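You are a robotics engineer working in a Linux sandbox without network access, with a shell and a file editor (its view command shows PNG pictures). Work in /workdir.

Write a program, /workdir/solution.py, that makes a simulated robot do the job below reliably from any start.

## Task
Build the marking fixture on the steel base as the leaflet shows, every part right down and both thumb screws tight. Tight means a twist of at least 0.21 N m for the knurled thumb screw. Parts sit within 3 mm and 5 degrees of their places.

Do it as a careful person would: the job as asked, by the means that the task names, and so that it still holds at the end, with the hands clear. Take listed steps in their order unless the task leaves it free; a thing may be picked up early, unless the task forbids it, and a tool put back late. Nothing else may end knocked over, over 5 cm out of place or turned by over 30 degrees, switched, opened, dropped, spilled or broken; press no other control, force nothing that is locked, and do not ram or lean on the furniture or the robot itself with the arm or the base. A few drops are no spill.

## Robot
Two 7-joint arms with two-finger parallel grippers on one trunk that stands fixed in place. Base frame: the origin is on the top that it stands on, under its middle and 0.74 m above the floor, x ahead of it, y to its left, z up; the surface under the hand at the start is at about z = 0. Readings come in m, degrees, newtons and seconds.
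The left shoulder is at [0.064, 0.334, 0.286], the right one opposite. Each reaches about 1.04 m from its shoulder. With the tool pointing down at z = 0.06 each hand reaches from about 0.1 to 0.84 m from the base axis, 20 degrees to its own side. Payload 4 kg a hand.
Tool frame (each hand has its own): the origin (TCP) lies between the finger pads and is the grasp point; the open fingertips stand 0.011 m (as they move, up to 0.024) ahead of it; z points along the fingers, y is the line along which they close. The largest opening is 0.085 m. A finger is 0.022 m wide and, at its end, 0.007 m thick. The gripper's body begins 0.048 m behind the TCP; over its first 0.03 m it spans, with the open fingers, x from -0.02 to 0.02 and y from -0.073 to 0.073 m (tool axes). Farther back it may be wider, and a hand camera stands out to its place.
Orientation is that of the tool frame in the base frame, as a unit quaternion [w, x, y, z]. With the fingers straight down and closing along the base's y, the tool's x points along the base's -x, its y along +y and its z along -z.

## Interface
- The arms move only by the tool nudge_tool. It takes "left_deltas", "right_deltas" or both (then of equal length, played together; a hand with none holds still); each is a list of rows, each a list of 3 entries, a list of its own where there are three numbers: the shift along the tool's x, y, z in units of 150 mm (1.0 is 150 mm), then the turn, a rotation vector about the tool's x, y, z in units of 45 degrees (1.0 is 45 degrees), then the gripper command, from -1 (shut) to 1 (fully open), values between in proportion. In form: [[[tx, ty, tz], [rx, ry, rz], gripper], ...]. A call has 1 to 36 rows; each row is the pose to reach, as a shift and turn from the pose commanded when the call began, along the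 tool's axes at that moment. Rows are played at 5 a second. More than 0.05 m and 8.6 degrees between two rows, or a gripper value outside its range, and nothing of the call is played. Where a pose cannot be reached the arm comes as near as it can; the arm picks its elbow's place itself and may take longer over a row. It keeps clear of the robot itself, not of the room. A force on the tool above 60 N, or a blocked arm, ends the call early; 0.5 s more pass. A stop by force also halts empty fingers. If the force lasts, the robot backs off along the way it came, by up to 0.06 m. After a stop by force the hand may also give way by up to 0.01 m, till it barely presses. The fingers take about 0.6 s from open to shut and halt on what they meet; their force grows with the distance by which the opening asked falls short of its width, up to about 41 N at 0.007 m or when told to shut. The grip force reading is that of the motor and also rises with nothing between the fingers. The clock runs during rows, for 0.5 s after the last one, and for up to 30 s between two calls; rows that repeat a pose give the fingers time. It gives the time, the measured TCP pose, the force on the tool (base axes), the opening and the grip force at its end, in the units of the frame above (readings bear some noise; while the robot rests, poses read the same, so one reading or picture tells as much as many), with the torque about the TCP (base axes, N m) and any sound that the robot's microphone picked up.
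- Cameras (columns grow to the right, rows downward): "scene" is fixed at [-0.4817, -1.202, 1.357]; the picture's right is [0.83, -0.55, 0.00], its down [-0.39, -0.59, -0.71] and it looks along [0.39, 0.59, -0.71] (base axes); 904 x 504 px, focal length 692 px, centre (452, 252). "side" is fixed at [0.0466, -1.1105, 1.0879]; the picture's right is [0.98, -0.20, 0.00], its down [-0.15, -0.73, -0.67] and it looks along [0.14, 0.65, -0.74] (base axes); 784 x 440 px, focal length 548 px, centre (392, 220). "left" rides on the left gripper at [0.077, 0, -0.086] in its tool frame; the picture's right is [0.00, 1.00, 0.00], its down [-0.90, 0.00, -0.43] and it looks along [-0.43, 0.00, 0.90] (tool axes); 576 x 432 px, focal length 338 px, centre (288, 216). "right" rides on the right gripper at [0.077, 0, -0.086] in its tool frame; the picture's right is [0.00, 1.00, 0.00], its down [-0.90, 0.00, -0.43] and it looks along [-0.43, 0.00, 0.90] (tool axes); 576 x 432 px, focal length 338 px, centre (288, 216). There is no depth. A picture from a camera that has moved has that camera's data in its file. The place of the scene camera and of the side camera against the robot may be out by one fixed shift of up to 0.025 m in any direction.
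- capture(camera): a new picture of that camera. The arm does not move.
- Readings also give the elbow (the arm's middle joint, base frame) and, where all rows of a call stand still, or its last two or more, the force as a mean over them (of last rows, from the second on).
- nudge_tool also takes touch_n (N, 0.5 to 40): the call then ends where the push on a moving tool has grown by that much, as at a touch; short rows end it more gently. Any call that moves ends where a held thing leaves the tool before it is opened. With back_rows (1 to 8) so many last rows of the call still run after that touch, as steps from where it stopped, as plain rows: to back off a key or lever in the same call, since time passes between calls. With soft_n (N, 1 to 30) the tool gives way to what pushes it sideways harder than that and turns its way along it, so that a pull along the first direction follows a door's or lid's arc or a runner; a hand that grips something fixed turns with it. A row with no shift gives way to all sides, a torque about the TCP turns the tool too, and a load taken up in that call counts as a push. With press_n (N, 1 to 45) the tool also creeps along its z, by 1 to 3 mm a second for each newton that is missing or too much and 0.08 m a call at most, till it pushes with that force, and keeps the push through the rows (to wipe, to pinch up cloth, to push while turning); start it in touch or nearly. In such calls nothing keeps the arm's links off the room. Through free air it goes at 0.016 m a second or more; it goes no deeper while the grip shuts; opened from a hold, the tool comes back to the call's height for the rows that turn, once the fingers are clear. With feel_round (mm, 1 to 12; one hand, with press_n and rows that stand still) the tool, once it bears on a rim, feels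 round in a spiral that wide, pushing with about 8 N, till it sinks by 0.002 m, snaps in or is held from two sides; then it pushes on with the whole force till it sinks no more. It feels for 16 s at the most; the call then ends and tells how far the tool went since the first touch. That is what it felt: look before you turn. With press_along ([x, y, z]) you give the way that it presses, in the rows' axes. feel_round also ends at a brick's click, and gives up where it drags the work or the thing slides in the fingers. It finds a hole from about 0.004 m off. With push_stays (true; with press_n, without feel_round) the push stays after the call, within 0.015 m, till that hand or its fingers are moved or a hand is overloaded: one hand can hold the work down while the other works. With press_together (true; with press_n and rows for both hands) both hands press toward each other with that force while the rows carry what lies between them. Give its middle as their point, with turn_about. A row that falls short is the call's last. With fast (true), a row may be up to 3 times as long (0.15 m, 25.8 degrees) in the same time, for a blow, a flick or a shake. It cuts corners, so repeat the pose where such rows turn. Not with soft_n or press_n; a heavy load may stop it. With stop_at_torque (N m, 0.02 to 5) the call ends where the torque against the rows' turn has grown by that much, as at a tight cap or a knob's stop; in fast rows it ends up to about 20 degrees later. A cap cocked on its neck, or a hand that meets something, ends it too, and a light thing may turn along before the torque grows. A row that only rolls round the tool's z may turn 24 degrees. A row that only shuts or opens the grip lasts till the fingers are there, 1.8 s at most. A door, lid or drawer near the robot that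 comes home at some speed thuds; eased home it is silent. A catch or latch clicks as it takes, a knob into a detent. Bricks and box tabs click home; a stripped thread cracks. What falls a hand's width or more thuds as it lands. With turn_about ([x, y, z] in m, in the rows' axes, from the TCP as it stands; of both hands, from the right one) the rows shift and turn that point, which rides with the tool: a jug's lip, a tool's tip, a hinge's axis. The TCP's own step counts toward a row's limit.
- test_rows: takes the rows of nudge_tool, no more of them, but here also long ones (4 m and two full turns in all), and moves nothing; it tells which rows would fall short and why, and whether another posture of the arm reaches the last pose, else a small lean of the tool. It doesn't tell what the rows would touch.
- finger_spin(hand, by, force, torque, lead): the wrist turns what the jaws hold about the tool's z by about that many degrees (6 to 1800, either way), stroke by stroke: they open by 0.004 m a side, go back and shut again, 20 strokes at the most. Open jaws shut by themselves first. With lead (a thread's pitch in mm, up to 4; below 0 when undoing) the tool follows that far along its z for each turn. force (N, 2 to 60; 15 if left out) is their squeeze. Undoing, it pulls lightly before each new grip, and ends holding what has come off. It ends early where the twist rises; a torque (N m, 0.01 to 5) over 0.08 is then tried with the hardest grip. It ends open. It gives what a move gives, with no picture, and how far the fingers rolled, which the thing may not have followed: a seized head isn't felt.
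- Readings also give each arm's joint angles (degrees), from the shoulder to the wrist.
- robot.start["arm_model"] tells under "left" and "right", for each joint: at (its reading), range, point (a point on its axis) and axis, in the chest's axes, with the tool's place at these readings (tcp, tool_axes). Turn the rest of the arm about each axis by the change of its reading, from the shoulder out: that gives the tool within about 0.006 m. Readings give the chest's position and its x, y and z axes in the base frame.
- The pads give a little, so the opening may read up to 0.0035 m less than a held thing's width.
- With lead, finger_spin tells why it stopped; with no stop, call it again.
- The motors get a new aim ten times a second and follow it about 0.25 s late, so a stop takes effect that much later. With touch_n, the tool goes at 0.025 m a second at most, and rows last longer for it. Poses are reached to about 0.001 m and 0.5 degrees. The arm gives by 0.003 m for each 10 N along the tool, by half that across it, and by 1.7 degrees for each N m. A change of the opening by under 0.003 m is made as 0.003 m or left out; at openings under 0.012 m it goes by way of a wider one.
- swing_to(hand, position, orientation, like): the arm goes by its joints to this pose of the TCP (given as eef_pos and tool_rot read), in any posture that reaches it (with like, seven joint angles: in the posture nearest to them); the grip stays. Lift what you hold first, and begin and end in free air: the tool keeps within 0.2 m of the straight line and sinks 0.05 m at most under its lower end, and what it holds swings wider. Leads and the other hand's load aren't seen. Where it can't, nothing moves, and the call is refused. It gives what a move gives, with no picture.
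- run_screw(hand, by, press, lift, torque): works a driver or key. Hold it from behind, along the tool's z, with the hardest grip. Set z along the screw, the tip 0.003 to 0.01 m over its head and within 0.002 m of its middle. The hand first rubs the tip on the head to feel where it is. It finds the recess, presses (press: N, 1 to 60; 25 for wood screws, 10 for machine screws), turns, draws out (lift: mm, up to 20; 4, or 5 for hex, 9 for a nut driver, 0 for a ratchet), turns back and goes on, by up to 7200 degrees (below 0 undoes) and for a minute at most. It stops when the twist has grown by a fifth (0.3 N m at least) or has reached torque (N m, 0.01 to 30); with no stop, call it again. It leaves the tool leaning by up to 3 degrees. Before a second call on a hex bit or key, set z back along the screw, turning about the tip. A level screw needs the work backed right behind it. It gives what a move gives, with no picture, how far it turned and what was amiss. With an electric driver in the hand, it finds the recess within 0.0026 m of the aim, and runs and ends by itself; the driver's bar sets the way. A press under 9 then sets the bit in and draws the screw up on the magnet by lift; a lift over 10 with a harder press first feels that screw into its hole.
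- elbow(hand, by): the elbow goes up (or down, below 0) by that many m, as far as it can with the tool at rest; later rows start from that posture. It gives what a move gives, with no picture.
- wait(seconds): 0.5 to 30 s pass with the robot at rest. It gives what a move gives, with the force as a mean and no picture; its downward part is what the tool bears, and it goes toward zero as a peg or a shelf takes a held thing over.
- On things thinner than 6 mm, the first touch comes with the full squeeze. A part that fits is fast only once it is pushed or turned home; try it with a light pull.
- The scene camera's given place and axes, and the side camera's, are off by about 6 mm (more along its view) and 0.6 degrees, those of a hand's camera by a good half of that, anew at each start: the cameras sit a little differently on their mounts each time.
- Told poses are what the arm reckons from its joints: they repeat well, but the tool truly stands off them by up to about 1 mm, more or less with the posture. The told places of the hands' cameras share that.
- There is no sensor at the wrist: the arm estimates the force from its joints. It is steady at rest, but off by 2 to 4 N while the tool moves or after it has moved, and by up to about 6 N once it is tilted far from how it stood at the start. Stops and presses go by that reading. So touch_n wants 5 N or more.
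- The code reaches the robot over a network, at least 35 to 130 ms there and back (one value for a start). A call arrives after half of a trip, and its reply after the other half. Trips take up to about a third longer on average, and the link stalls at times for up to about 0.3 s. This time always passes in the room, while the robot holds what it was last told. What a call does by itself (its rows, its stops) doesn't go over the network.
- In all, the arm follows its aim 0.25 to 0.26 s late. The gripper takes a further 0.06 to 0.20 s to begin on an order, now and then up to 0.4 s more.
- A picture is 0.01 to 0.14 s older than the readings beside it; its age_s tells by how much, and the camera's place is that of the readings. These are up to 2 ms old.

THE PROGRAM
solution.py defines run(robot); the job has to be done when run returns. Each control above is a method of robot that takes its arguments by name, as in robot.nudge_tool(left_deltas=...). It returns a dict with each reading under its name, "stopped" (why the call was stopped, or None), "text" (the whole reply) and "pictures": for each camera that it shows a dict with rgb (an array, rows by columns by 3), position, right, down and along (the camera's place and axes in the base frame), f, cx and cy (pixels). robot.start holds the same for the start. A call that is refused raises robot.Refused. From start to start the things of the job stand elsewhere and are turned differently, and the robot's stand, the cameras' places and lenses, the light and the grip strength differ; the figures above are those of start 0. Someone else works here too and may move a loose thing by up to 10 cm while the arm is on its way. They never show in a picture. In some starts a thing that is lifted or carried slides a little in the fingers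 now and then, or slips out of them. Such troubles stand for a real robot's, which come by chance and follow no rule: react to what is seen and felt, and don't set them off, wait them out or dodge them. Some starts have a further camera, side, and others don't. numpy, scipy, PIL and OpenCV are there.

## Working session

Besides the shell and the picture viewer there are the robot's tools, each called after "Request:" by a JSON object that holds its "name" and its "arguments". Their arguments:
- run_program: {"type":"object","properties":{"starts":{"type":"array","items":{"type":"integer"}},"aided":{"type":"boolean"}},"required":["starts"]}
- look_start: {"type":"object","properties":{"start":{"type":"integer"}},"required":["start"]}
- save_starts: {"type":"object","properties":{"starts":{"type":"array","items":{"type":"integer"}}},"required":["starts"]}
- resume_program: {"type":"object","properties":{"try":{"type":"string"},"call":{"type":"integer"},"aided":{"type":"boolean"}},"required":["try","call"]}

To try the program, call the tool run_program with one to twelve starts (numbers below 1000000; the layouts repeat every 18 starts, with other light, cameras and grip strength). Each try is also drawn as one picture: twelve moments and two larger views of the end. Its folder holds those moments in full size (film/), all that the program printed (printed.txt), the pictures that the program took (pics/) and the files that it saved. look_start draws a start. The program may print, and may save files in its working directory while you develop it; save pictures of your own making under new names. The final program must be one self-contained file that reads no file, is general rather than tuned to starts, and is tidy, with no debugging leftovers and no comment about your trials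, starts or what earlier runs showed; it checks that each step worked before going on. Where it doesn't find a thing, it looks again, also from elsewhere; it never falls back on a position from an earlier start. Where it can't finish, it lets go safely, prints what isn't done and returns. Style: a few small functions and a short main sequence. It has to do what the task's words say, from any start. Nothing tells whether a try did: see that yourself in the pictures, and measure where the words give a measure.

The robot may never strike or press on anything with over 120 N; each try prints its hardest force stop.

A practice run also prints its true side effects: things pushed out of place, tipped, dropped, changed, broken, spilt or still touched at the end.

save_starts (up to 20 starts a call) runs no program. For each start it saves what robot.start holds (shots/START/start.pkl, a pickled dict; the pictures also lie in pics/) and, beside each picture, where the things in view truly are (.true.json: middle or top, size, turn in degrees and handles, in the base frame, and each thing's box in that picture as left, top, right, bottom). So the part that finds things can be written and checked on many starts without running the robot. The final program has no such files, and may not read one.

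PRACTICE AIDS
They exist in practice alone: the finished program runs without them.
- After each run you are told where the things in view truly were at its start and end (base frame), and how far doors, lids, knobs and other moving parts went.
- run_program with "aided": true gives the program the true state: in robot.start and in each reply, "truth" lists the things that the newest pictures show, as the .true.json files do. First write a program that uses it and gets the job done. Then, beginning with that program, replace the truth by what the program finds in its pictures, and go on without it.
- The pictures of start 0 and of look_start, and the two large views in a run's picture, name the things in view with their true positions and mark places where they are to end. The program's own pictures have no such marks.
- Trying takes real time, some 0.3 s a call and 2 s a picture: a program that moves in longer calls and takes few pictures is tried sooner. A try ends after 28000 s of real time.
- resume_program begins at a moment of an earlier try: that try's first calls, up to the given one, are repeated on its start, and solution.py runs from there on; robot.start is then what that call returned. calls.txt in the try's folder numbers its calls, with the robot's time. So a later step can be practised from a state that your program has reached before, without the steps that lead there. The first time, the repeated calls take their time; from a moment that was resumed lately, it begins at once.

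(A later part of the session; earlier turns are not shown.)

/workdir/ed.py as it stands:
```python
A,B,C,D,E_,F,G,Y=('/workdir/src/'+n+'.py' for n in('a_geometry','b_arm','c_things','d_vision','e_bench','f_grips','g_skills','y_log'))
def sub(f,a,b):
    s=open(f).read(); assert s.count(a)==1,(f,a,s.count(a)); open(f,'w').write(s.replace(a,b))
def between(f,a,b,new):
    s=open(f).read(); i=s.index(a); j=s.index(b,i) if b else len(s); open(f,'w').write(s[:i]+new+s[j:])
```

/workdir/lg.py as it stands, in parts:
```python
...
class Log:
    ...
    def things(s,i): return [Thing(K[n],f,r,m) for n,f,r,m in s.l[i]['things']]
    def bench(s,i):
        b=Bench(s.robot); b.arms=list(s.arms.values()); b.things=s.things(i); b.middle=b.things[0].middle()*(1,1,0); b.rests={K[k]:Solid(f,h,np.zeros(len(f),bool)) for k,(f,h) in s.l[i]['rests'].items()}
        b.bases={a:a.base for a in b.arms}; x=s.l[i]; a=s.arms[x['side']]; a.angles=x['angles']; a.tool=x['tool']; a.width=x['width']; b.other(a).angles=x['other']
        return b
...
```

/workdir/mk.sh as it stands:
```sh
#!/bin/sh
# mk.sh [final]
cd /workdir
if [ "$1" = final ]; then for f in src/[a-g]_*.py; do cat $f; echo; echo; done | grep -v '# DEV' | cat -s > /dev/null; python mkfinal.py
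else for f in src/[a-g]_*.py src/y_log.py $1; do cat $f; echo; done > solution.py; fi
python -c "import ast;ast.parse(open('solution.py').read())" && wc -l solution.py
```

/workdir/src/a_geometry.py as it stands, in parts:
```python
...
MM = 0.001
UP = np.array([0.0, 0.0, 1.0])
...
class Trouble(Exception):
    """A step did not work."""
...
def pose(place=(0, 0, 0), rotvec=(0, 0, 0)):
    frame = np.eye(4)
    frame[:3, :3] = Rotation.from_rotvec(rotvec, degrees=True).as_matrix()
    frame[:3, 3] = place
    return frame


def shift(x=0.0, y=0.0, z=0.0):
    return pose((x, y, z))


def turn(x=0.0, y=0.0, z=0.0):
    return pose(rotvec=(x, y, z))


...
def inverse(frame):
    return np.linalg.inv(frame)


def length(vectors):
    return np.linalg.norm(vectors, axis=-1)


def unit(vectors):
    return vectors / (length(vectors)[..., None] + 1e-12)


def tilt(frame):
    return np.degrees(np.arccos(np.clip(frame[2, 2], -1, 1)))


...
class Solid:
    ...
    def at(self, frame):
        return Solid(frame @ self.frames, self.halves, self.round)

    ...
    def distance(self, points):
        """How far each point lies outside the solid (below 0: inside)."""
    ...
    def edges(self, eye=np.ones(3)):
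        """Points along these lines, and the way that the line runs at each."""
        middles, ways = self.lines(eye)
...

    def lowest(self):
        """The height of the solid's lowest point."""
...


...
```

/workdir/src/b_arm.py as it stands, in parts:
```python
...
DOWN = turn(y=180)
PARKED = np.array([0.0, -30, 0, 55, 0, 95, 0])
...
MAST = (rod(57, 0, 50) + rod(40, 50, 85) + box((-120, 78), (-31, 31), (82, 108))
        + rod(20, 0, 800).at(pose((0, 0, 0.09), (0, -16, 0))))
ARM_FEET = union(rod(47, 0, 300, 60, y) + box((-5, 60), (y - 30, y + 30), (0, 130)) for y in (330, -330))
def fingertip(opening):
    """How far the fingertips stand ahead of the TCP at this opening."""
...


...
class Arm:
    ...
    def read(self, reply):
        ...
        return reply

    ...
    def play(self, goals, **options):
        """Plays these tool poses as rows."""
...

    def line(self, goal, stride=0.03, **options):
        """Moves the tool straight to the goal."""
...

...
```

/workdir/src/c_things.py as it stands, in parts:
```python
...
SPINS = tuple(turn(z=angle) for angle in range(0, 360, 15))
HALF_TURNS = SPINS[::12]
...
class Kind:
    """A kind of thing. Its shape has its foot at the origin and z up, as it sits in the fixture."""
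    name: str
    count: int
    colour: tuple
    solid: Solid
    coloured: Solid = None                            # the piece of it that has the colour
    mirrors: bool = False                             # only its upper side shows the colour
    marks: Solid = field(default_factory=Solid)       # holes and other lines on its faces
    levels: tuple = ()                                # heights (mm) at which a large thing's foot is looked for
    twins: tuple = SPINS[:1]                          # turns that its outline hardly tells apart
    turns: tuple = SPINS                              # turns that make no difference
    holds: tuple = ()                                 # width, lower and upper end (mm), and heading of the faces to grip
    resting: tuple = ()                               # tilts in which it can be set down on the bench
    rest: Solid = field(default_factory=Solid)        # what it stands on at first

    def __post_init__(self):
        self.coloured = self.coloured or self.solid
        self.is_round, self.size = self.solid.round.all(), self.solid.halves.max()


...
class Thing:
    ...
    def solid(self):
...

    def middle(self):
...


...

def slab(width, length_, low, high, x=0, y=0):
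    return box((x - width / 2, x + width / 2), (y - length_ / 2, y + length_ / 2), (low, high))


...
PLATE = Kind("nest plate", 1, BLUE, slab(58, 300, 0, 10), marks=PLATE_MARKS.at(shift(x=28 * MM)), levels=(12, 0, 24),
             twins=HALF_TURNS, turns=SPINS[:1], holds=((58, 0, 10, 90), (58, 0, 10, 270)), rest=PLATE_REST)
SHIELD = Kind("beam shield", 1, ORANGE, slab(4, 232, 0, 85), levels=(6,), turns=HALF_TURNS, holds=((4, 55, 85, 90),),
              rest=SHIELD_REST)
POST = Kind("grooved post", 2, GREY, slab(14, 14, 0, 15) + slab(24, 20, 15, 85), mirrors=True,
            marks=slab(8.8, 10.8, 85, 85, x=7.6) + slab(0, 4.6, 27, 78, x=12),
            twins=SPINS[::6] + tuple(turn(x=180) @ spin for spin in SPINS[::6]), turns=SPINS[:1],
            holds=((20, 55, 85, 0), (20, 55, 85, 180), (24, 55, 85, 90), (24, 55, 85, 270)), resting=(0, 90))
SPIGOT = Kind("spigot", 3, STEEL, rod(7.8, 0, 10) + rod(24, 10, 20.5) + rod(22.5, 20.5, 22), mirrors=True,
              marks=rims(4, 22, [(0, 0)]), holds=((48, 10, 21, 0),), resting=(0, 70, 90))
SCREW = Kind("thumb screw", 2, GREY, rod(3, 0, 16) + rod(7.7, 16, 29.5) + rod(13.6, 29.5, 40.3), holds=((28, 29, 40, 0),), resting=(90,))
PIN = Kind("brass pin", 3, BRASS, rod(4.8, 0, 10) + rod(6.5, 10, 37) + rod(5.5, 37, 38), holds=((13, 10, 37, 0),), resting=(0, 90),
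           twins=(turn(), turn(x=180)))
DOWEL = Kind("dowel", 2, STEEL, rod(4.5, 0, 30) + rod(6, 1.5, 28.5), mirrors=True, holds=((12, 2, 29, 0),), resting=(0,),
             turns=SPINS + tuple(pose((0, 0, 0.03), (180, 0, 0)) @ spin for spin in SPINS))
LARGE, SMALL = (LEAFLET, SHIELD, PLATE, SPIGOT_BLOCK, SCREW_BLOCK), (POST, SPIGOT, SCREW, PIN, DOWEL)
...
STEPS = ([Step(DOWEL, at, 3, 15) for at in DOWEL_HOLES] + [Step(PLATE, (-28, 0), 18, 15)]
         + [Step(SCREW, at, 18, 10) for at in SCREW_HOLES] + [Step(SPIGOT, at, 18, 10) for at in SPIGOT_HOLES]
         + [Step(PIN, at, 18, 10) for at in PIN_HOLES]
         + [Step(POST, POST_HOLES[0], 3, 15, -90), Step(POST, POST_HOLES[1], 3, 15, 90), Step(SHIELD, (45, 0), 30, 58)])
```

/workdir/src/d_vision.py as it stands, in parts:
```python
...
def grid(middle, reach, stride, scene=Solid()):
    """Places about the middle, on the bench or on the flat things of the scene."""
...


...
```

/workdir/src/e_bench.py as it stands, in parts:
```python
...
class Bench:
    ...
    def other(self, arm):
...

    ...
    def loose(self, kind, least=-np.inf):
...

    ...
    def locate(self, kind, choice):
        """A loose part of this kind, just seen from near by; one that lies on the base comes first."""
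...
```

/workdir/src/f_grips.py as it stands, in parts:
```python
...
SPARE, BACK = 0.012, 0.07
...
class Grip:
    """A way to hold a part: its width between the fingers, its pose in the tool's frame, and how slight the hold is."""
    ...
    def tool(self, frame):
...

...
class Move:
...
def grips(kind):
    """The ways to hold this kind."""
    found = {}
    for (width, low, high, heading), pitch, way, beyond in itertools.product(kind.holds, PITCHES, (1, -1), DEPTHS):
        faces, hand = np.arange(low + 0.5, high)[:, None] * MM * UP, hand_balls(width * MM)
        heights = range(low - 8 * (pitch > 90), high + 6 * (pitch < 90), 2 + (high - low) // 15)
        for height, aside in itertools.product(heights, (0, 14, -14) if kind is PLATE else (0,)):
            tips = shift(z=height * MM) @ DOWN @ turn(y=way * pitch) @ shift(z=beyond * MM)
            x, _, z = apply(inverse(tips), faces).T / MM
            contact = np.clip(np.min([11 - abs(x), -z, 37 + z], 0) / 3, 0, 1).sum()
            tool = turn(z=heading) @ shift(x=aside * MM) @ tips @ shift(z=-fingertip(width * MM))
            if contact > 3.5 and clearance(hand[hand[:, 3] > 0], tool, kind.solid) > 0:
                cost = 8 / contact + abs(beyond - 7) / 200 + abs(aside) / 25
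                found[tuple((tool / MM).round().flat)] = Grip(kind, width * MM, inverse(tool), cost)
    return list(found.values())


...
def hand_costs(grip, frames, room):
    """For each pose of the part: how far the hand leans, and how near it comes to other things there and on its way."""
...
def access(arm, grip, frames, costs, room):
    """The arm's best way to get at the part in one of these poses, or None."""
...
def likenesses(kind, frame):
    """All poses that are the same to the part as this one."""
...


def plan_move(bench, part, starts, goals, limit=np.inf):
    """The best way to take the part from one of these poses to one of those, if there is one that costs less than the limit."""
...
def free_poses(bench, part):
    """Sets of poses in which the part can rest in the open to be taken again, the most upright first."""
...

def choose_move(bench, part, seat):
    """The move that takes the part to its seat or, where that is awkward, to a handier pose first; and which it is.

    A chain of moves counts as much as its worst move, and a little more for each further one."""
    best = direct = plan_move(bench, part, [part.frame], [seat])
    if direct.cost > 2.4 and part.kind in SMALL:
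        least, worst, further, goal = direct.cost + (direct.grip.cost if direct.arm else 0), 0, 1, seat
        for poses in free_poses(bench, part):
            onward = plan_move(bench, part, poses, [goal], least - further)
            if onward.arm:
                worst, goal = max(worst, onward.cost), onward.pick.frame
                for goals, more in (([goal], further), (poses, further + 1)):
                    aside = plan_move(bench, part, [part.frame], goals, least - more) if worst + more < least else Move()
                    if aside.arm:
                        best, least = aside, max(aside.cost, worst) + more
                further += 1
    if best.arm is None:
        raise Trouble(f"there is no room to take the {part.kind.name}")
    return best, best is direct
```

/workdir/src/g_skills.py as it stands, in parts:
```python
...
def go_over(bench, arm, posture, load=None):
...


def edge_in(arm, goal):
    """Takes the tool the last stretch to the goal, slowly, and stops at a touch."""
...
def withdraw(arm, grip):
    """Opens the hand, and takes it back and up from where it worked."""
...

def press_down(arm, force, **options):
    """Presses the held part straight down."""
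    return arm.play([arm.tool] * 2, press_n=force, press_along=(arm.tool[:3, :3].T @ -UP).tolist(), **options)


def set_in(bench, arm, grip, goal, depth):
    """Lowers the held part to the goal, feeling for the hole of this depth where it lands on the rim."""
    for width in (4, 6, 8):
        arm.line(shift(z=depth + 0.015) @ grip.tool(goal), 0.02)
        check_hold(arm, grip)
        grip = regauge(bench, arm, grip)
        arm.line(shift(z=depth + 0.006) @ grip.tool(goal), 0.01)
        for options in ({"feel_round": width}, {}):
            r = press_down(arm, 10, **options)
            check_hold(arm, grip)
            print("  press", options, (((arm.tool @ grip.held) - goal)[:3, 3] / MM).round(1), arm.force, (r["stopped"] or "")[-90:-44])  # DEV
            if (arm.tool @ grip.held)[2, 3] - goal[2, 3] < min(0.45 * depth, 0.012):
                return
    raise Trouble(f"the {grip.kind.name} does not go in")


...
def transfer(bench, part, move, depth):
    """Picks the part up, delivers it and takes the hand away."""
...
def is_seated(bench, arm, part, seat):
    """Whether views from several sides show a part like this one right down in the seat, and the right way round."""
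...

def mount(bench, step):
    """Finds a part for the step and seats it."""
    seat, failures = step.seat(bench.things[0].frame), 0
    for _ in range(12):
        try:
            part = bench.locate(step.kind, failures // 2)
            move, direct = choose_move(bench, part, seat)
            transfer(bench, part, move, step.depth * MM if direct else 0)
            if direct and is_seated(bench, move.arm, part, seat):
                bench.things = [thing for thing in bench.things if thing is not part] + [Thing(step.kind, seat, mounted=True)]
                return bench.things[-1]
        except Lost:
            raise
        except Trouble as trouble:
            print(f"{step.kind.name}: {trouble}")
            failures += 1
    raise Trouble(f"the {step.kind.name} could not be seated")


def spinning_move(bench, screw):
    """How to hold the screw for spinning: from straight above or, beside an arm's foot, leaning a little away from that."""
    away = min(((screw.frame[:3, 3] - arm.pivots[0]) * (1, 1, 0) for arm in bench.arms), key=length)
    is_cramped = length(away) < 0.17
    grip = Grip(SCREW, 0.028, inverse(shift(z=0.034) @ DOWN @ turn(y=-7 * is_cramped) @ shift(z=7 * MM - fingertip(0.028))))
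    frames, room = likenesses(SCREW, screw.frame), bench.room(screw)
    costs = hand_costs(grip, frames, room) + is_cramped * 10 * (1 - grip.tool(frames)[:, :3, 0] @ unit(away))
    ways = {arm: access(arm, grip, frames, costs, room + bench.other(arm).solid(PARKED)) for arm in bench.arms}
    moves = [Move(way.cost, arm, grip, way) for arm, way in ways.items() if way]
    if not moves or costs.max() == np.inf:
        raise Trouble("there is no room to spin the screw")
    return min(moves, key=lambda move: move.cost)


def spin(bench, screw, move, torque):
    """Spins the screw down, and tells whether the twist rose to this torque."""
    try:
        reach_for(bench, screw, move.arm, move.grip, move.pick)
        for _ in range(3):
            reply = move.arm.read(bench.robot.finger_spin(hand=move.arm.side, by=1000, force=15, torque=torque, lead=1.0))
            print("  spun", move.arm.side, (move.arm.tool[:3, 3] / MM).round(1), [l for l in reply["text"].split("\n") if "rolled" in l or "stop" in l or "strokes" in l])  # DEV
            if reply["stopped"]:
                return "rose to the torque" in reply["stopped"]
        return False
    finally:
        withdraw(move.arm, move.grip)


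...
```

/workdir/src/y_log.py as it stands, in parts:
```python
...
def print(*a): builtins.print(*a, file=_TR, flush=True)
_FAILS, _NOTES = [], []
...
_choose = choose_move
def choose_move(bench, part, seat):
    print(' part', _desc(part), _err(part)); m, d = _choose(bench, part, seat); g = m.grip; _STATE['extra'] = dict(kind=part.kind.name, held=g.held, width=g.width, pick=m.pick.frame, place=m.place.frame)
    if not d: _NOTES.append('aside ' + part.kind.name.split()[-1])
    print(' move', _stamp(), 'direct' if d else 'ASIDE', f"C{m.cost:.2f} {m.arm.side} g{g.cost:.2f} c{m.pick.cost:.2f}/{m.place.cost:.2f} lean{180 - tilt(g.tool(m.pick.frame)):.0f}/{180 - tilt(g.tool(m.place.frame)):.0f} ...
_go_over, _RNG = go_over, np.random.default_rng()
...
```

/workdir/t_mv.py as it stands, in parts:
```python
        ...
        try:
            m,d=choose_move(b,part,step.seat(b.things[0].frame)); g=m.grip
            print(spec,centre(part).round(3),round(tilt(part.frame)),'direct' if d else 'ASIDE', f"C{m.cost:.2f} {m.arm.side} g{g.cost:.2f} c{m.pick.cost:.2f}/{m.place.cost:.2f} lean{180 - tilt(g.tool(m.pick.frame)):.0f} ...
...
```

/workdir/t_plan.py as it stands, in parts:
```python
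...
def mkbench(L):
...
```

View /workdir/v/t.png

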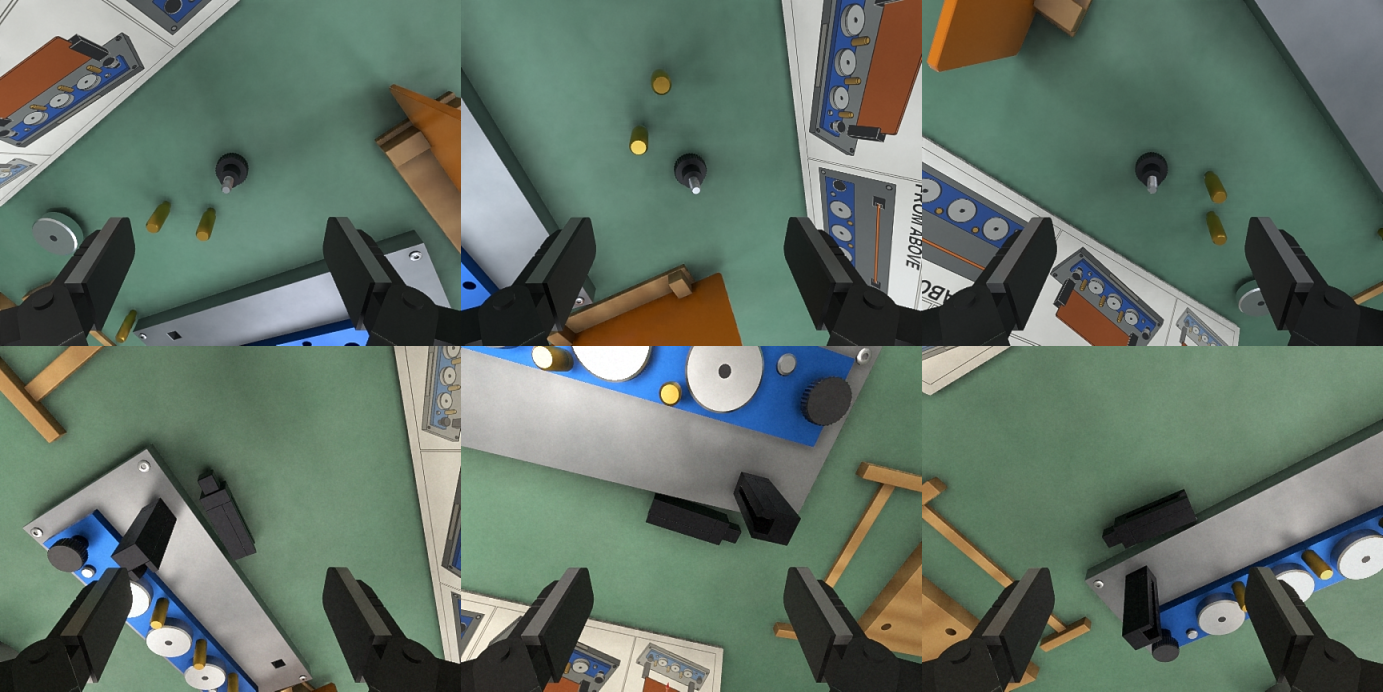

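```bash
cd /workdir && for d in runs/01[89]* runs/02*; do f=$d/trace.txt; [ -f $f ] || f=$d/printed.txt; n=$(grep -c " move " $f); echo "$(basename $d) moves $n: $(awk '/^STEP/{k=$3; if(k ~ /^\(/) k=$2} /LOST at|left the tool;/ {if(/STOP/) printf "%s ",k; else if(/LOST/) printf "[%s] ",k}' $f)"; done
```

```text
018_start0 moves 5: 
018_start1 moves 6: screw [screw] 
018_start10 moves 15: 
018_start11 moves 7: [screw] 
018_start2 moves 15: 
018_start3 moves 15: 
018_start4 moves 5: 
018_start5 moves 5: screw [screw] 
018_start6 moves 6: 
018_start7 moves 25: pin [pin] 
018_start8 moves 0: 
018_start9 moves 0: 
019_start0 moves 0: 
020_start0 moves 0: 
021_start0 moves 16: 
021_start14 moves 29: dowel [dowel] screw [screw] spigot [spigot] pin [pin] pin [pin] post [post] post [post] 
022_start19 moves 0: 
022_start21 moves 1: 
022_start22 moves 17: 
022_start24 moves 1: 
022_start26 moves 14: 
022_start27 moves 2: 
022_start28 moves 5: screw [screw] 
022_start29 moves 17: 
022_start30 moves 21: screw [screw] spigot [spigot] spigot [spigot] pin [pin] post [post] 
022_start31 moves 16: 
022_start34 moves 6: 
022_start35 moves 1: 
```

```bash
cd /workdir && python - <<'E'
from ed import *
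sub(C,'''    holds: tuple = ()                                 # width, lower and upper end (mm), and heading of the faces to grip''',
'''    holds: tuple = ()                                 # ways to grip it: see sides and ends''')
sub(C,'''def slab(width''','''def sides(width, low, high, *headings):
    """Holds across a part: the width between the fingers, the stretch of its axis that they may cover, and its turn."""
    return tuple((width, low, high, turn(z=heading)) for heading in headings)


def ends(height):
    """The hold from end to end of a round part, for one that lies too near something to be held across."""
    return ((height, -8, 9, shift(z=height / 2 * MM) @ turn(x=90)),)


def slab(width''')
sub(C,'holds=((58, 0, 10, 90), (58, 0, 10, 270))','holds=sides(58, 0, 10, 90, 270)')
sub(C,'holds=((4, 55, 85, 90),)','holds=sides(4, 55, 85, 90)')
sub(C,'holds=((20, 55, 85, 0), (20, 55, 85, 180), (24, 55, 85, 90), (24, 55, 85, 270))','holds=sides(20, 20, 85, 0, 180) + sides(24, 20, 85, 90, 270)')
sub(C,'holds=((48, 10, 21, 0),)','holds=sides(48, 10, 21, 0)')
sub(C,'holds=((28, 29, 40, 0),), resting=(90,))','resting=(90,),\n             holds=sides(28, 29, 40, 0) + ends(40))')
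sub(C,'''holds=((13, 10, 37, 0),), resting=(0, 90),
           twins''','''resting=(0, 90),
           holds=sides(13, 10, 37, 0) + ends(38), twins''')
sub(C,'holds=((12, 2, 29, 0),)','holds=sides(12, 2, 29, 0) + ends(30)')
sub(F,'for (width, low, high, heading), pitch','for (width, low, high, axes), pitch')
sub(F,'tool = turn(z=heading) @ shift(x=aside','tool = axes @ shift(x=aside')
sub(F,'cost = 8 / contact + abs(beyond - 7) / 200 + abs(aside) / 25','cost = 8 / contact + abs(beyond - 7) / 200 + abs(aside) / 25 + tilt(axes) / 90')
between(F,'def choose_move',None,'''def choose_move(bench, part, seat):
    """The move that takes the part to its seat or, where that is awkward, to a handier pose first; and which it is.

    A chain of moves counts as much as its worst move, and a little more for each further one."""
    best = direct = plan_move(bench, part, [part.frame], [seat])
    if direct.cost > 2.4 and part.kind in SMALL:
        least, worst, further, goals = direct.cost + (direct.grip.cost if direct.arm else 0), 0, 1, [seat]
        for poses in free_poses(bench, part):
            onward = plan_move(bench, part, poses, goals, least - further)
            if onward.arm:
                worst = max(worst, onward.cost)
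                for goals, more in (([onward.pick.frame], further), (poses, further + 1)):
                    aside = plan_move(bench, part, [part.frame], goals, least - more) if worst + more < least else Move()
                    if aside.arm:
                        best, least = aside, max(aside.cost, worst) + more
                further += 1
    return best, best is direct


def either_arm(bench, grip, frames, costs, room):
    """The best move of either arm that takes this grip on a thing in one of these poses, and leaves it there."""
    ways = {arm: access(arm, grip, frames, costs, room + bench.other(arm).solid(PARKED)) for arm in bench.arms}
    if not any(ways.values()):
        raise Trouble(f"there is no room for the hand at the {grip.kind.name}")
    return min((Move(way.cost, arm, grip, way) for arm, way in ways.items() if way), key=lambda move: move.cost)


def dragging_move(bench, part):
    """How to set the shut fingers on top of the part, and the shift that takes it into the open."""
    room, outline = bench.room(part), part.solid().edges()[0]
    shifts = np.array(SPINS)[:, :3, 0] * 0.035
    gaps = (room + ARM_FEET).distance(outline + np.linspace(shifts / 7, shifts, 7)[..., None, :])
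    out = shifts[(np.minimum(gaps, 0.03).mean((0, 2)) + 5 * np.minimum(gaps.min((0, 2)), 0)).argmax()]
    top, asides = outline[outline[:, 2] > outline[:, 2].max() - MM].mean(0), np.array([0, 3, 6, 8]) * MM
    frames = np.array([pose(top) @ spin @ shift(x=way * aside) for aside in asides for spin in SPINS for way in (1, -1)])
    grip = Grip(part.kind, 0, inverse(DOWN @ shift(z=-fingertip(0))))
    costs = hand_costs(grip, frames, room) + hand_costs(grip, pose(out) @ frames, room) + 50 * length(frames[:, :3, 3] - top)
    return either_arm(bench, grip, frames, costs, room), out


def spinning_move(bench, screw):
    """How to hold the screw for spinning: from straight above or, beside an arm's foot, leaning a little away from that."""
    away = min(((screw.frame[:3, 3] - arm.pivots[0]) * (1, 1, 0) for arm in bench.arms), key=length)
    is_cramped = length(away) < 0.17
    grip = Grip(SCREW, 0.028, inverse(shift(z=0.034) @ DOWN @ turn(y=-7 * is_cramped) @ shift(z=7 * MM - fingertip(0.028))))
    frames, room = likenesses(SCREW, screw.frame), bench.room(screw)
    costs = hand_costs(grip, frames, room) + is_cramped * 10 * (1 - grip.tool(frames)[:, :3, 0] @ unit(away))
    if costs.max() == np.inf:
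        raise Trouble("there is no room to spin the screw")
    return either_arm(bench, grip, frames, costs, room)
''')
between(G,'def spinning_move','def spin(','')
between(G,'def mount','def spin(','''def drag(bench, part):
    """Draws a part that leaves the fingers no room into the open, pressing on it from above."""
    move, out = dragging_move(bench, part)
    arm, start = move.arm, move.grip.tool(move.pick.frame)
    print("  DRAG", arm.side, start[:3, 3].round(3), out.round(3))  # DEV
    arm.grip(0)
    go_over(bench, arm, move.pick.empty)
    try:
        arm.line(start @ shift(z=-BACK))
        edge_in(arm, start @ shift(z=-4 * MM))
        press_down(arm, 6)
        arm.line(pose(out) @ arm.tool, 3 * MM, press_n=6)
        part.frame = pose(out) @ part.frame
    finally:
        withdraw(arm, move.grip)


def mount(bench, step):
    """Finds a part for the step and seats it."""
    seat, failures = step.seat(bench.things[0].frame), 0
    for _ in range(20):
        try:
            part = bench.locate(step.kind, failures // 2)
            move, direct = choose_move(bench, part, seat)
            if move.arm is None:
                drag(bench, part)
                continue
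            transfer(bench, part, move, step.depth * MM if direct else 0)
            if length((part.frame - seat)[:2, 3]) < 0.05 and is_seated(bench, move.arm, part, seat):
                bench.things = [thing for thing in bench.things if thing is not part] + [Thing(step.kind, seat, mounted=True)]
                return bench.things[-1]
        except Lost:
            raise
        except Trouble as trouble:
            print(f"{step.kind.name}: {trouble}")
            failures += 1
    raise Trouble(f"the {step.kind.name} could not be seated")


''')
sub(Y,"m, d = _choose(bench, part, seat); g = m.grip;","m, d = _choose(bench, part, seat); g = m.grip\n    if not g: _NOTES.append('drag'); return m, d\n   ")
E
sed -i 's/m,d=choose_move(b,part,step.seat(b.things\[0\].frame)); g=m.grip/m,d=choose_move(b,part,step.seat(b.things[0].frame)); g=m.grip\n            if not g: m,o=dragging_move(b,part); print(spec,"drag",m.cost,m.arm.side,o,m.pick.frame[:3,3]); continue/' t_mv.py
./mk.sh; export OMP_NUM_THREADS=1; python t_mv.py 022_start28:95:screw 022_start30:211:post 022_start34:87:screw; python - <<'E'
from dv import *
for k in SMALL+(PLATE,SHIELD):
    t=time.time(); print(k.name,len(grips(k)),round(time.time()-t,1))
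E
cat t_odd.py
```

```text
1536 solution.py
022_start28:95:screw [ 0.492 -0.114  0.02 ] 180 ASIDE C1.26 right g1.08 c0.09/0.09 lean0/0 2s
022_start30:211:post drag 0.0023647092787381046 left [0.035 0.    0.   ] [0.3831 0.0229 0.02  ]
022_start34:87:screw [ 0.511 -0.4    0.014] 90 ASIDE C0.77 right g0.73 c0.00/0.04 lean0/0 1s
grooved post 5504 1.2
spigot 890 0.2
thumb screw 1867 0.4
brass pin 2496 0.5
dowel 2481 0.4
nest plate 2926 0.9
beam shield 613 0.2
from t_plan import *
def desc(p):
    c,arm,g,pick,place=p.cost,p.arm,p.grip,p.pick,p.place; t1,t2=pick.frame@inverse(g.held),place.frame@inverse(g.held)
    return f"C{c:.2f} {arm.side[0]} g{g.cost:.2f} c{pick.cost:.2f}/{place.cost:.2f} lean{180-tilt(t1):.0f}/{180-tilt(t2):.0f}"
cases={0:(DOWEL,[90]),1:(DOWEL,[90]),3:(SCREW,[180,90]),4:(SCREW,[180]),5:(SPIGOT,[180,30,90]),7:(SPIGOT,[180,30]),8:(PIN,[90,180]),9:(PIN,[90]),10:(PIN,[90,180]),11:(POST,[90,-90,0,180]),12:(POST,[90,-90])}
for L in map(int,sys.argv[1:]):
  b,base=mkbench(L); print('L',L)
  for i,step in enumerate(STEPS):
    part=b.loose(step.kind)[0]; seat=step.seat(base.frame)
    for lean in cases.get(i,(0,[]))[1]:
        spot=free_poses(b,part)[0][0][:3,3]*(1,1,0); rot=turn(z=CHANCE.uniform(0,360))@(turn(y=lean) if lean>=0 else turn(x=90))
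        part.frame=pose(spot)@shift(z=-step.kind.solid.at(rot).lowest())@rot; s=f' {i} {step.kind.name[-6:]} t{lean}'; t0=time.time()
        try:
          for k in range(4):
            p,ok=choose_move(b,part,seat); s+=' | '+desc(p)
            if ok: break
            part.frame=p.place.frame; s+=f" VIA t{tilt(part.frame):.0f}"
        except Trouble: s+=' NONE'
        print(s,f'{time.time()-t0:.0f}s',flush=True)
    part.frame=seat@shift(z=-0.006*(step.kind is SCREW)); part.mounted=True
```

```bash
cd /workdir && cat t_plan.py | head -24; cat > t_rand.py <<'E'
"""random dropped poses through the planner"""
from t_plan import *
rng=np.random.default_rng(int(sys.argv[1]))
def sample(b,part):
    room=b.room(part)+ARM_FEET; k=part.kind
    while True:
        lean=rng.choice({DOWEL:[90],PIN:[90,90,90,180],SCREW:[90,90,180],SPIGOT:[180,30,30],POST:[90]}[k])
        rot=turn(z=rng.uniform(0,360))@turn(y=lean)@turn(z=rng.choice([0,90,180,270])); xy=b.middle[:2]+rng.uniform(-1,1,2)*(0.16,0.3)
        p=grid(xy,0,1,room)[0]; s=k.solid.at(rot); f=pose(p-s.middle()*(1,1,0))@shift(z=-s.lowest()+2e-4)@rot
        pts=k.solid.at(f).edges()[0]
        if room.distance(pts).min()<0: continue
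        if k.is_round and lean==90 and rng.random()<0.6:
            way=np.cross(f[:3,2],UP)*MM
            for n in range(120):
                if room.distance(pts+way*(n+1)).min()<0: return pose(way*n)@f
                if grid(xy+way[:2]*(n+1),0,1,room)[0][2]<p[2]: break
            continue
        return f
for L in map(int,sys.argv[2:]):
  b,base=mkbench(L)
  for i,step in enumerate(STEPS):
    if not b.loose(step.kind): continue
    part=b.loose(step.kind)[0]; seat=step.seat(base.frame)
    if step.kind in SMALL:
        part.frame=f0=sample(b,part); s=f'L{L} {i} {step.kind.name[-6:]} {((part.middle()-b.middle)/MM).round()} t{tilt(part.frame):.0f} h{np.degrees(np.arctan2(f0[1,2],f0[0,2])):.0f}'; t0=time.time()
        try:
          for k in range(7):
            p,ok=choose_move(b,part,seat)
            if not p.arm: m,o=dragging_move(b,part); part.frame=pose(o)@part.frame; s+=f' DRAG{(o/MM).round()[:2]}'; continue
            s+=f' {p.cost:.1f}'+'e'*int(p.grip.width>0.029 and part.kind is not SPIGOT)
            if ok: break
            part.frame=p.place.frame; s+=f">t{tilt(part.frame):.0f}"
          else: s+=' LOOP'
        except Trouble: s+=' NONE'
        print(s,f'{time.time()-t0:.0f}s',flush=True)
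    part.frame=seat@shift(z=-0.006*(step.kind is SCREW)); part.mounted=True
E
export OMP_NUM_THREADS=1; (timeout 560 python t_rand.py 1 0 2 4 6 8 10 > v/o1.txt 2>&1 & timeout 560 python t_rand.py 2 1 3 5 7 9 11 > v/o2.txt 2>&1; wait); cat v/o1.txt v/o2.txt | wc -l;  cat v/o1.txt v/o2.txt | grep -E "DRAG|NONE|LOOP|e>|Error|line"; cat v/o1.txt v/o2.txt | awk '{print $NF}' | sort -n | tail -5
```

```text
from dv import *
from t_find import NAMES,centre
K={k.name:k for k in (BASE,)+LARGE+SMALL}
def true_frame(kind,t):
    s=kind.solid; mid=((s.frames[:,2,3]-s.halves[:,2]).min()+(s.frames[:,2,3]+s.halves[:,2]).max())/2
    return pose(t['centre'])@turn(z=t['yaw'])@turn(y=t['tilt'])@shift(z=-mid)
def mkbench(L):
    d=pickle.load(open(f'data/survey{L}.pkl','rb')); r=R(); r.start=d['start']; b=Bench(r)
    cl,cr,th=pickle.load(open(f'data/found{L}.pkl','rb'))
    b.things=[Thing(K[n],f) for n,f in th]; base=b.things[0]; base.mounted=True
    b.middle=base.middle()*(1,1,0)
    for t in b.things:
        if len(t.kind.rest.frames): b.rests[t.kind]=t.kind.rest.at(t.frame)
        if t.kind in SMALL and t.kind is not POST:
            tr=[x for x in d['truth'] if x['name'].startswith(NAMES[t.kind])]; k=min(tr,key=lambda k:length(centre(t)-k['centre']))
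            if length(centre(t)-k['centre'])>0.02: print('  fix',t.kind.name); k=max(tr,key=lambda k:k['centre'][0])
            if k['tilt']==0: t.frame=true_frame(t.kind,k)
    return b,base
if __name__=='__main__':
  for L in map(int,sys.argv[1:]):
    b,base=mkbench(L); s=f'L{L}'
    for step in STEPS:
        part=b.loose(step.kind)[0]; t0=time.time(); seat=step.seat(base.frame)
        def desc(p):
120
L0 3  screw [ -71. -204.   14.] t90 h-165 NONE 10s
L0 4  screw [87. 77. 14.] t90 h-129 2.4e>t90 1.6 4s
L0 11 d post [-97. 298.  10.] t90 h123 DRAG[ 9. 34.] DRAG[-9. 34.] DRAG[-35.   0.] DRAG[35.  0.] DRAG[-35.   0.] DRAG[35.  0.] DRAG[-35.   0.] LOOP 31s
L0 12 d post [ -78. -256.   12.] t90 h88 NONE 12s
L2 0 dowel [131. 216.   6.] t90 h164 DRAG[ -0. -35.] 2.8>t0 0.8 15s
L2 1 dowel [ -24. -180.    6.] t90 h161 DRAG[-25. -25.] 2.1>t90 2.6>t0 1.0 28s
L2 3  screw [ 84. 154.  14.] t90 h-81 1.7e>t90 1.7 3s
L2 10 ss pin [ -42. -260.    7.] t90 h99 NONE 11s
L8 3  screw [ -35. -279.   14.] t90 h77 NONE 9s
L1 0 dowel [ 101. -245.    6.] t90 h94 NONE 8s
L1 9 ss pin [-124. -288.    7.] t90 h65 2.5e>t90 2.6>t0 0.7 14s
L1 11 d post [-157.  196.   10.] t90 h107 NONE 6s
L3 0 dowel [-82. -37.   6.] t90 h115 DRAG[-35.   0.] 3.2>t180 0.9 16s
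L3 4  screw [  68. -184.   14.] t90 h-159 1.5e>t90 1.6 2s
L5 1 dowel [ -29. -244.    6.] t90 h57 NONE 7s
L5 3  screw [ -85. -120.   14.] t90 h96 2.1e>t90 1.8 5s
L5 9 ss pin [  83. -102.    7.] t90 h-67 DRAG[35.  0.] 0.6>t90 2.6>t0 0.7 21s
L5 10 ss pin [78. 92.  7.] t90 h-83 2.6e>t90 2.6>t0 0.8 29s
L5 12 d post [-114. -118.   12.] t90 h-141 DRAG[-35.   0.] DRAG[ 0. 35.] 2.3 15s
L7 0 dowel [-118. -189.    6.] t90 h132 2.9e>t90 2.6>t0 0.8 13s
L7 1 dowel [-42. 240.   6.] t90 h92 3.1e>t90 2.7>t0 1.0 12s
L7 3  screw [ 81. 182.  14.] t90 h-70 1.6e>t90 1.7 2s
L7 8 ss pin [-121.  -29.    7.] t90 h147 2.1e>t90 2.6>t0 0.7 20s
L7 9 ss pin [ 133. -286.    7.] t90 h-73 NONE 9s
L7 12 d post [  23. -296.   30.] t90 h171 DRAG[ 0. 35.] DRAG[-34.  -9.] DRAG[-34.   9.] NONE 20s
31s
33s
42s
47s
50s
```

```bash
cd /workdir && python - <<'E'
from ed import *
between(F,'def dragging_move','def spinning_move','''def dragging_move(bench, part):
    """How to set the shut fingers on top of the part, and the shift that takes it into the open."""
    room, outline = bench.room(part), part.solid().edges()[0]
    shifts = np.array(SPINS)[:, :3, 0] * 0.04
    gaps = (room + ARM_FEET).distance(outline + np.linspace(shifts / 8, shifts, 8)[..., None, :])
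    space = (room + ARM_FEET).distance(part.middle() + shifts[:, None] + np.array([0.02, 0.06])[:, None] * UP).sum(1)
    out = shifts[(space + np.minimum(gaps, 0.03).mean((0, 2)) + 10 * np.minimum(gaps.min((0, 2)), 0)).argmax()]
    top = outline[outline[:, 2] > outline[:, 2].max() - MM].mean(0)
    tips = [turn(), shift(x=6 * MM)] + [turn(y=lean) @ shift(x=-10 * MM) for lean in (8, 20, 35, 50)]
    frames = np.array([pose(top) @ spin @ tip @ half for tip in tips for spin in SPINS for half in HALF_TURNS])
    grip = Grip(part.kind, 0, inverse(DOWN @ shift(z=-fingertip(0))))
    costs = hand_costs(grip, frames, room) + hand_costs(grip, pose(out) @ frames, room) + 30 * length(frames[:, :3, 3] - top)
    return either_arm(bench, grip, frames, costs, room), out


''')
sub(G,'''        edge_in(arm, start @ shift(z=-4 * MM))
        press_down(arm, 6)
        arm.line(pose(out) @ arm.tool, 3 * MM, press_n=6)
''','''        edge_in(arm, shift(z=4 * MM) @ start)
        press_down(arm, 6)
        press_down(arm, 6, np.linspace(out / 14, out, 14))
''')
between(G,'def press_down','def set_in','''def press_down(arm, force, shifts=np.zeros((2, 3)), **options):
    """Presses the tool straight down, while it makes these shifts."""
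    goals = [pose(each) @ arm.tool for each in shifts]
    return arm.play(goals, press_n=force, press_along=(arm.tool[:3, :3].T @ -UP).tolist(), **options)


''')
E
python - <<'E'
s=open('/workdir/t_rand.py').read()
s=s.replace("""        try:
          for k""","""        ds=sorted((round(t.solid().distance(part.solid().edges()[0]).min()/MM),t.kind.name[-6:]) for t in b.things if t is not part); s+=str([d for d in ds if d[0]<45][:3])+f" feet{(ARM_FEET+MAST).distance(part.middle())/MM:.0f}"
        if ONLY and f'{L}.{i}' not in ONLY: part.frame=seat@shift(z=-0.006*(step.kind is SCREW)); part.mounted=True; continue
        try:
          for k""").replace("def sample","import os; ONLY=os.environ.get('ONLY','').split()\ndef sample")
open('/workdir/t_rand.py','w').write(s)
E
export OMP_NUM_THREADS=1 ONLY="0.3 0.11 0.12 2.0 2.1 2.10 8.3 1.0 1.11 3.0 5.1 5.9 5.12 7.9 7.12"; (timeout 560 python t_rand.py 1 0 2 4 6 8 > v/o1.txt 2>&1 & timeout 560 python t_rand.py 2 1 3 5 7 > v/o2.txt 2>&1; wait); cat v/o1.txt v/o2.txt
```

```text
  fix thumb screw
L0 3  screw [ -71. -204.   14.] t90 h-165[(21, 'l base'), (32, 'shield'), (43, ' plate')] feet20 NONE 9s
L0 11 d post [-97. 298.  10.] t90 h123[] feet114 DRAG[-35.  20.] DRAG[-39.  10.] DRAG[-39.  10.] DRAG[-40.   0.] DRAG[-40.   0.] 2.5>t0 0.3 38s
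L0 12 d post [ -78. -256.   12.] t90 h88[(20, ' block'), (31, 'shield')] feet51 NONE 13s
L2 0 dowel [131. 216.   6.] t90 h164[(1, ' plate')] feet354 DRAG[ -0. -40.] 2.8>t0 0.8 16s
L2 1 dowel [ -24. -180.    6.] t90 h161[(0, 'l base')] feet182 DRAG[-35. -20.] 2.1e>t90 2.7>t0 1.0 34s
L2 10 ss pin [ -42. -260.    7.] t90 h99[(1, 'shield'), (28, ' block')] feet144 NONE 13s
  fix thumb screw
  fix dowel
  fix dowel
L8 3  screw [ -35. -279.   14.] t90 h77[(0, ' block'), (9, 'shield'), (31, ' screw')] feet172 NONE 11s
  fix dowel
L1 0 dowel [ 101. -245.    6.] t90 h94[(0, 'shield'), (40, ' block')] feet310 NONE 7s
L1 11 d post [-157.  196.   10.] t90 h107[] feet69 NONE 6s
L3 0 dowel [-82. -37.   6.] t90 h115[(1, 'l base')] feet152 DRAG[-40.   0.] 0.7>t90 2.6>t0 0.9 21s
L5 1 dowel [ -29. -244.    6.] t90 h57[(0, 'shield'), (42, ' block')] feet171 NONE 7s
L5 9 ss pin [  83. -102.    7.] t90 h-67[(0, 'l base')] feet315 DRAG[40.  0.] 0.6>t90 2.6>t0 0.7 22s
L5 12 d post [-114. -118.   12.] t90 h-141[(4, 'l base'), (17, ' plate'), (29, 'dowel')] feet152 DRAG[-40.   0.] DRAG[-28. -28.] DRAG[-39. -10.] DRAG[39. 10.] DRAG[-39. -10.] DRAG[39. 10.] DRAG[-39. -10.] LOOP 51s
L7 9 ss pin [ 133. -286.    7.] t90 h-73[(10, ' block'), (20, 'shield'), (31, 'd post')] feet336 DRAG[ 35. -20.] 2.8>t0 0.8 16s
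L7 12 d post [  23. -296.   30.] t90 h171[(1, ' block')] feet236 DRAG[-39. -10.] DRAG[-40.   0.] NONE 18s
```

```bash
cd /workdir && python - <<'E'
from ed import *
sub(F,'''        least, worst, further, goals = direct.cost + (direct.grip.cost if direct.arm else 0), 0, 1, [seat]
        for poses in free_poses(bench, part):
            onward = plan_move(bench, part, poses, goals, least - further)
''','''        least, worst, further, handy = direct.cost + (direct.grip.cost if direct.arm else 0), 0, 1, []
        for poses in free_poses(bench, part):
            onward = plan_move(bench, part, poses, handy or [seat], least - further)
''')
sub(F,'''                further += 1
''','''                further, handy = further + 1, [*handy, *poses]
''')
E
./mk.sh; export OMP_NUM_THREADS=1 ONLY="0.11 0.12 1.11 5.12 7.12"; (timeout 560 python t_rand.py 1 0 > v/o1.txt 2>&1 & timeout 560 python t_rand.py 2 1 3 5 7 > v/o2.txt 2>&1; wait); cat v/o1.txt v/o2.txt; grep -n "" runs/022_start30/calls.txt | awk -F: '{print}' | grep -n "capture" | sed -n '176,181p'; sed -n 1,3p runs/022_start30/calls.txt
```

```text
1539 solution.py
  fix thumb screw
L0 11 d post [-97. 298.  10.] t90 h123[] feet114 0.6>t90 1.6>t0 0.3 10s
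L0 12 d post [ -78. -256.   12.] t90 h88[(20, ' block'), (31, 'shield')] feet51 1.7>t90 1.5 18s
  fix dowel
L1 11 d post [-157.  196.   10.] t90 h107[] feet69 0.9>t90 1.8 7s
L5 12 d post [-114. -118.   12.] t90 h-141[(4, 'l base'), (17, ' plate'), (29, 'dowel')] feet152 1.1>t90 1.5 8s
L7 12 d post [  23. -296.   30.] t90 h171[(1, ' block')] feet236 0.6>t90 1.6 6s
832:832:832 2608.5 s capture
836:836:836 2619.7 s capture
839:839:839 2627.2 s capture
842:842:842 2636.9 s capture
845:845:845 2655.3 s capture
848:848:848 2659.9 s capture
1 0.8 s nudge_tool
2 1.6 s nudge_tool
3 9.7 s swing_to
```

```bash
cd /workdir && cat > x7.py <<'E'
def go(b):
    for step in STEPS[12:]: mount(b, step)
    for arm in b.arms: b.go(arm, PARKED[None])
E
python mkr.py 022_start30 176 x7.py && tail -12 solution.py | cut -c1-200
```

```text
1539 solution.py
import base64
_S=pickle.loads(base64.b64decode(b'gASV6BoAAAAAAAB9lCiMBW1vZGVslH2UKIwEbGVmdJR9lCiMAmF0lF2UKEfAQRCj1wo9cUdALr1wo9cKPUfAUGUeuFHrhUdAVuXCj1wo9kdALEeuFHrhSEdAVIj1wo9cKUdAYm4UeuFHrmWMBXJhbmdllF2UKF2UKEfAZ
def _run(robot):
    robot.start.update(robot.wait(seconds=0.5)); robot.start['arm_model']=_S['model']; robot.start['chest position']=_S['chest']
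    K={k.name:k for k in (BASE,)+LARGE+SMALL}
    b=Bench(robot); b.things=[Thing(K[n],f,r,m) for n,f,r,m in _S['things']]; b.middle=b.things[0].middle()*(1,1,0)
    b.rests={K[k]:Solid(f,h,np.zeros(len(f),bool)) for k,(f,h) in _S['rests'].items()}
    for a in b.arms: a.mount_error=_S['mount'][a.side]; b.bases[a]=_S['base'][a.side]; a.opening=a.width
    go(b)
def go(b):
    for step in STEPS[12:]: mount(b, step)
    for arm in b.arms: b.go(arm, PARKED[None])
```

Request:
{"name": "resume_program", "arguments": {"try": "022_start30", "call": 832, "aided": true}}

```text
start 30: the program ran to its end; ended at 2847 s after 94 calls; force stops 0; side effects: none; picture: runs/023_start30/film.png
truly, at the start (base frame, m): blue nest plate middle [0.401, 0.192, 0.017], turned 2.0 degrees; dowel pin middle [0.442, -0.209, 0.015], turned 1.0 degrees; grooved post middle [0.352, -0.394, 0.046], turned -84.0 degrees; dowel pin middle [0.158, -0.123, 0.015], turned -83.0 degrees; grooved post middle [0.359, -0.454, 0.046], turned 96.0 degrees; round spigot middle [0.312, 0.392, 0.012], turned 147.0 degrees; brass stop pin middle [0.134, 0.076, 0.019], turned -71.0 degrees; round spigot middle [0.164, 0.384, 0.011], turned -47.0 degrees; brass stop pin middle [0.578, 0.35, 0.019], turned -51.0 degrees; round spigot middle [0.395, 0.474, 0.011], turned -159.0 degrees; brass stop pin middle [0.46, 0.039, 0.019], turned 47.0 degrees; orange beam shield middle [0.265, -0.286, 0.049], turned -80.0 degrees; knurled thumb screw middle [0.478, -0.428, 0.014], turned 99.0 degrees; knurled thumb screw middle [0.545, -0.449, 0.014], turned 150.0 degrees; fixture leaflet middle [0.631, -0.104, 0.133], turned -94.0 degrees; plate rest middle [0.401, 0.192, 0.006], turned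 -88.0 degrees
truly, at the end (base frame, m): blue nest plate middle [0.265, -0.055, 0.023], turned -90.0 degrees; grooved post middle [0.337, 0.065, 0.046], turned -90.0 degrees; dowel pin middle [0.25, -0.163, 0.018], turned -34.0 degrees; grooved post middle [0.337, -0.175, 0.046], turned 90.0 degrees; round spigot middle [0.264, -0.054, 0.029], turned -109.0 degrees; brass stop pin middle [0.284, -0.084, 0.037], turned -131.0 degrees; round spigot middle [0.264, 0.015, 0.029], turned -126.0 degrees; brass stop pin middle [0.284, -0.153, 0.037], turned 44.0 degrees; round spigot middle [0.264, -0.124, 0.029], turned 40.0 degrees; brass stop pin middle [0.284, -0.014, 0.037], turned 136.0 degrees; orange beam shield middle [0.337, -0.056, 0.073], turned 180.0 degrees; knurled thumb screw middle [0.264, -0.19, 0.032], turned 98.0 degrees; knurled thumb screw middle [0.264, 0.08, 0.032], turned 116.0 degrees
END [t2846 v17 cpu20] [] ['drag']
```

```bash
cd /workdir && cat runs/023_start30/trace.txt | cut -c1-190; ./mk.sh
```

```text
STEP grooved post (45, -120) [t2610 v0 cpu0]
 update [t2642 v3 cpu3] 3 new ['post [384  30  10] t90 h-6 r0.71']
 part post [384  30  10] t90 h-6 r0.71 err [ 0.9 -0.9 -0. ] true t90 y-6.0
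  DRAG left [0.383 0.023 0.044] [0.04 0.   0.  ]
 update [t2693 v6 cpu13] 3 new ['post [432  32  10] t90 h-5 r0.77']
 part post [432  32  10] t90 h-5 r0.77 err [ 0.9 -0.2 -0. ] true t90 y-6.0
 move [t2693 v6 cpu15] direct C1.93 left g0.45 c0.16/1.32 lean15/75
  hover 0.87 [ 0.7 -0.1 -0.4]
  held 0.67 [ 0.1 -0.8 -1.7] [-0.4 -0.   0. ]
  press {'feel_round': 4} [-0.2  0.4 -0.1] [-3.1  2.8 -1.2] ank and bears again, or is held from two sides
  seated 2 0.83 0.68 [ 0.3 -1.2 -1.4]
 done err [-0.2  0.1  0.1] true t0 y91.0
STEP beam shield (45, 0) [t2756 v10 cpu16]
 update [t2775 v13 cpu17] 3 new ['shield [ 264 -286   50] t0 h100 r0.92']
 part shield [ 264 -286   50] t0 h100 r0.92 err [-0.5 -0.1  0.6] true t0 y-80.0
 move [t2775 v13 cpu19] direct C0.54 right g0.27 c0.21/0.06 lean10/10
  hover 0.69 [ 0.  -0.1  0. ]
  held 0.08 [ 0. -0.  0.] [-0.  0.  0.]
  press {'feel_round': 4} [0.3 0.2 0.2] [ 0.1 -0.8  6.4] 
  seated 2 0.85 0 [-0.3 -0.6  1. ]
 done err [-0.6  1.1 -0. ] true t0 y180.0
END [t2846 v17 cpu20]
1539 solution.py
```

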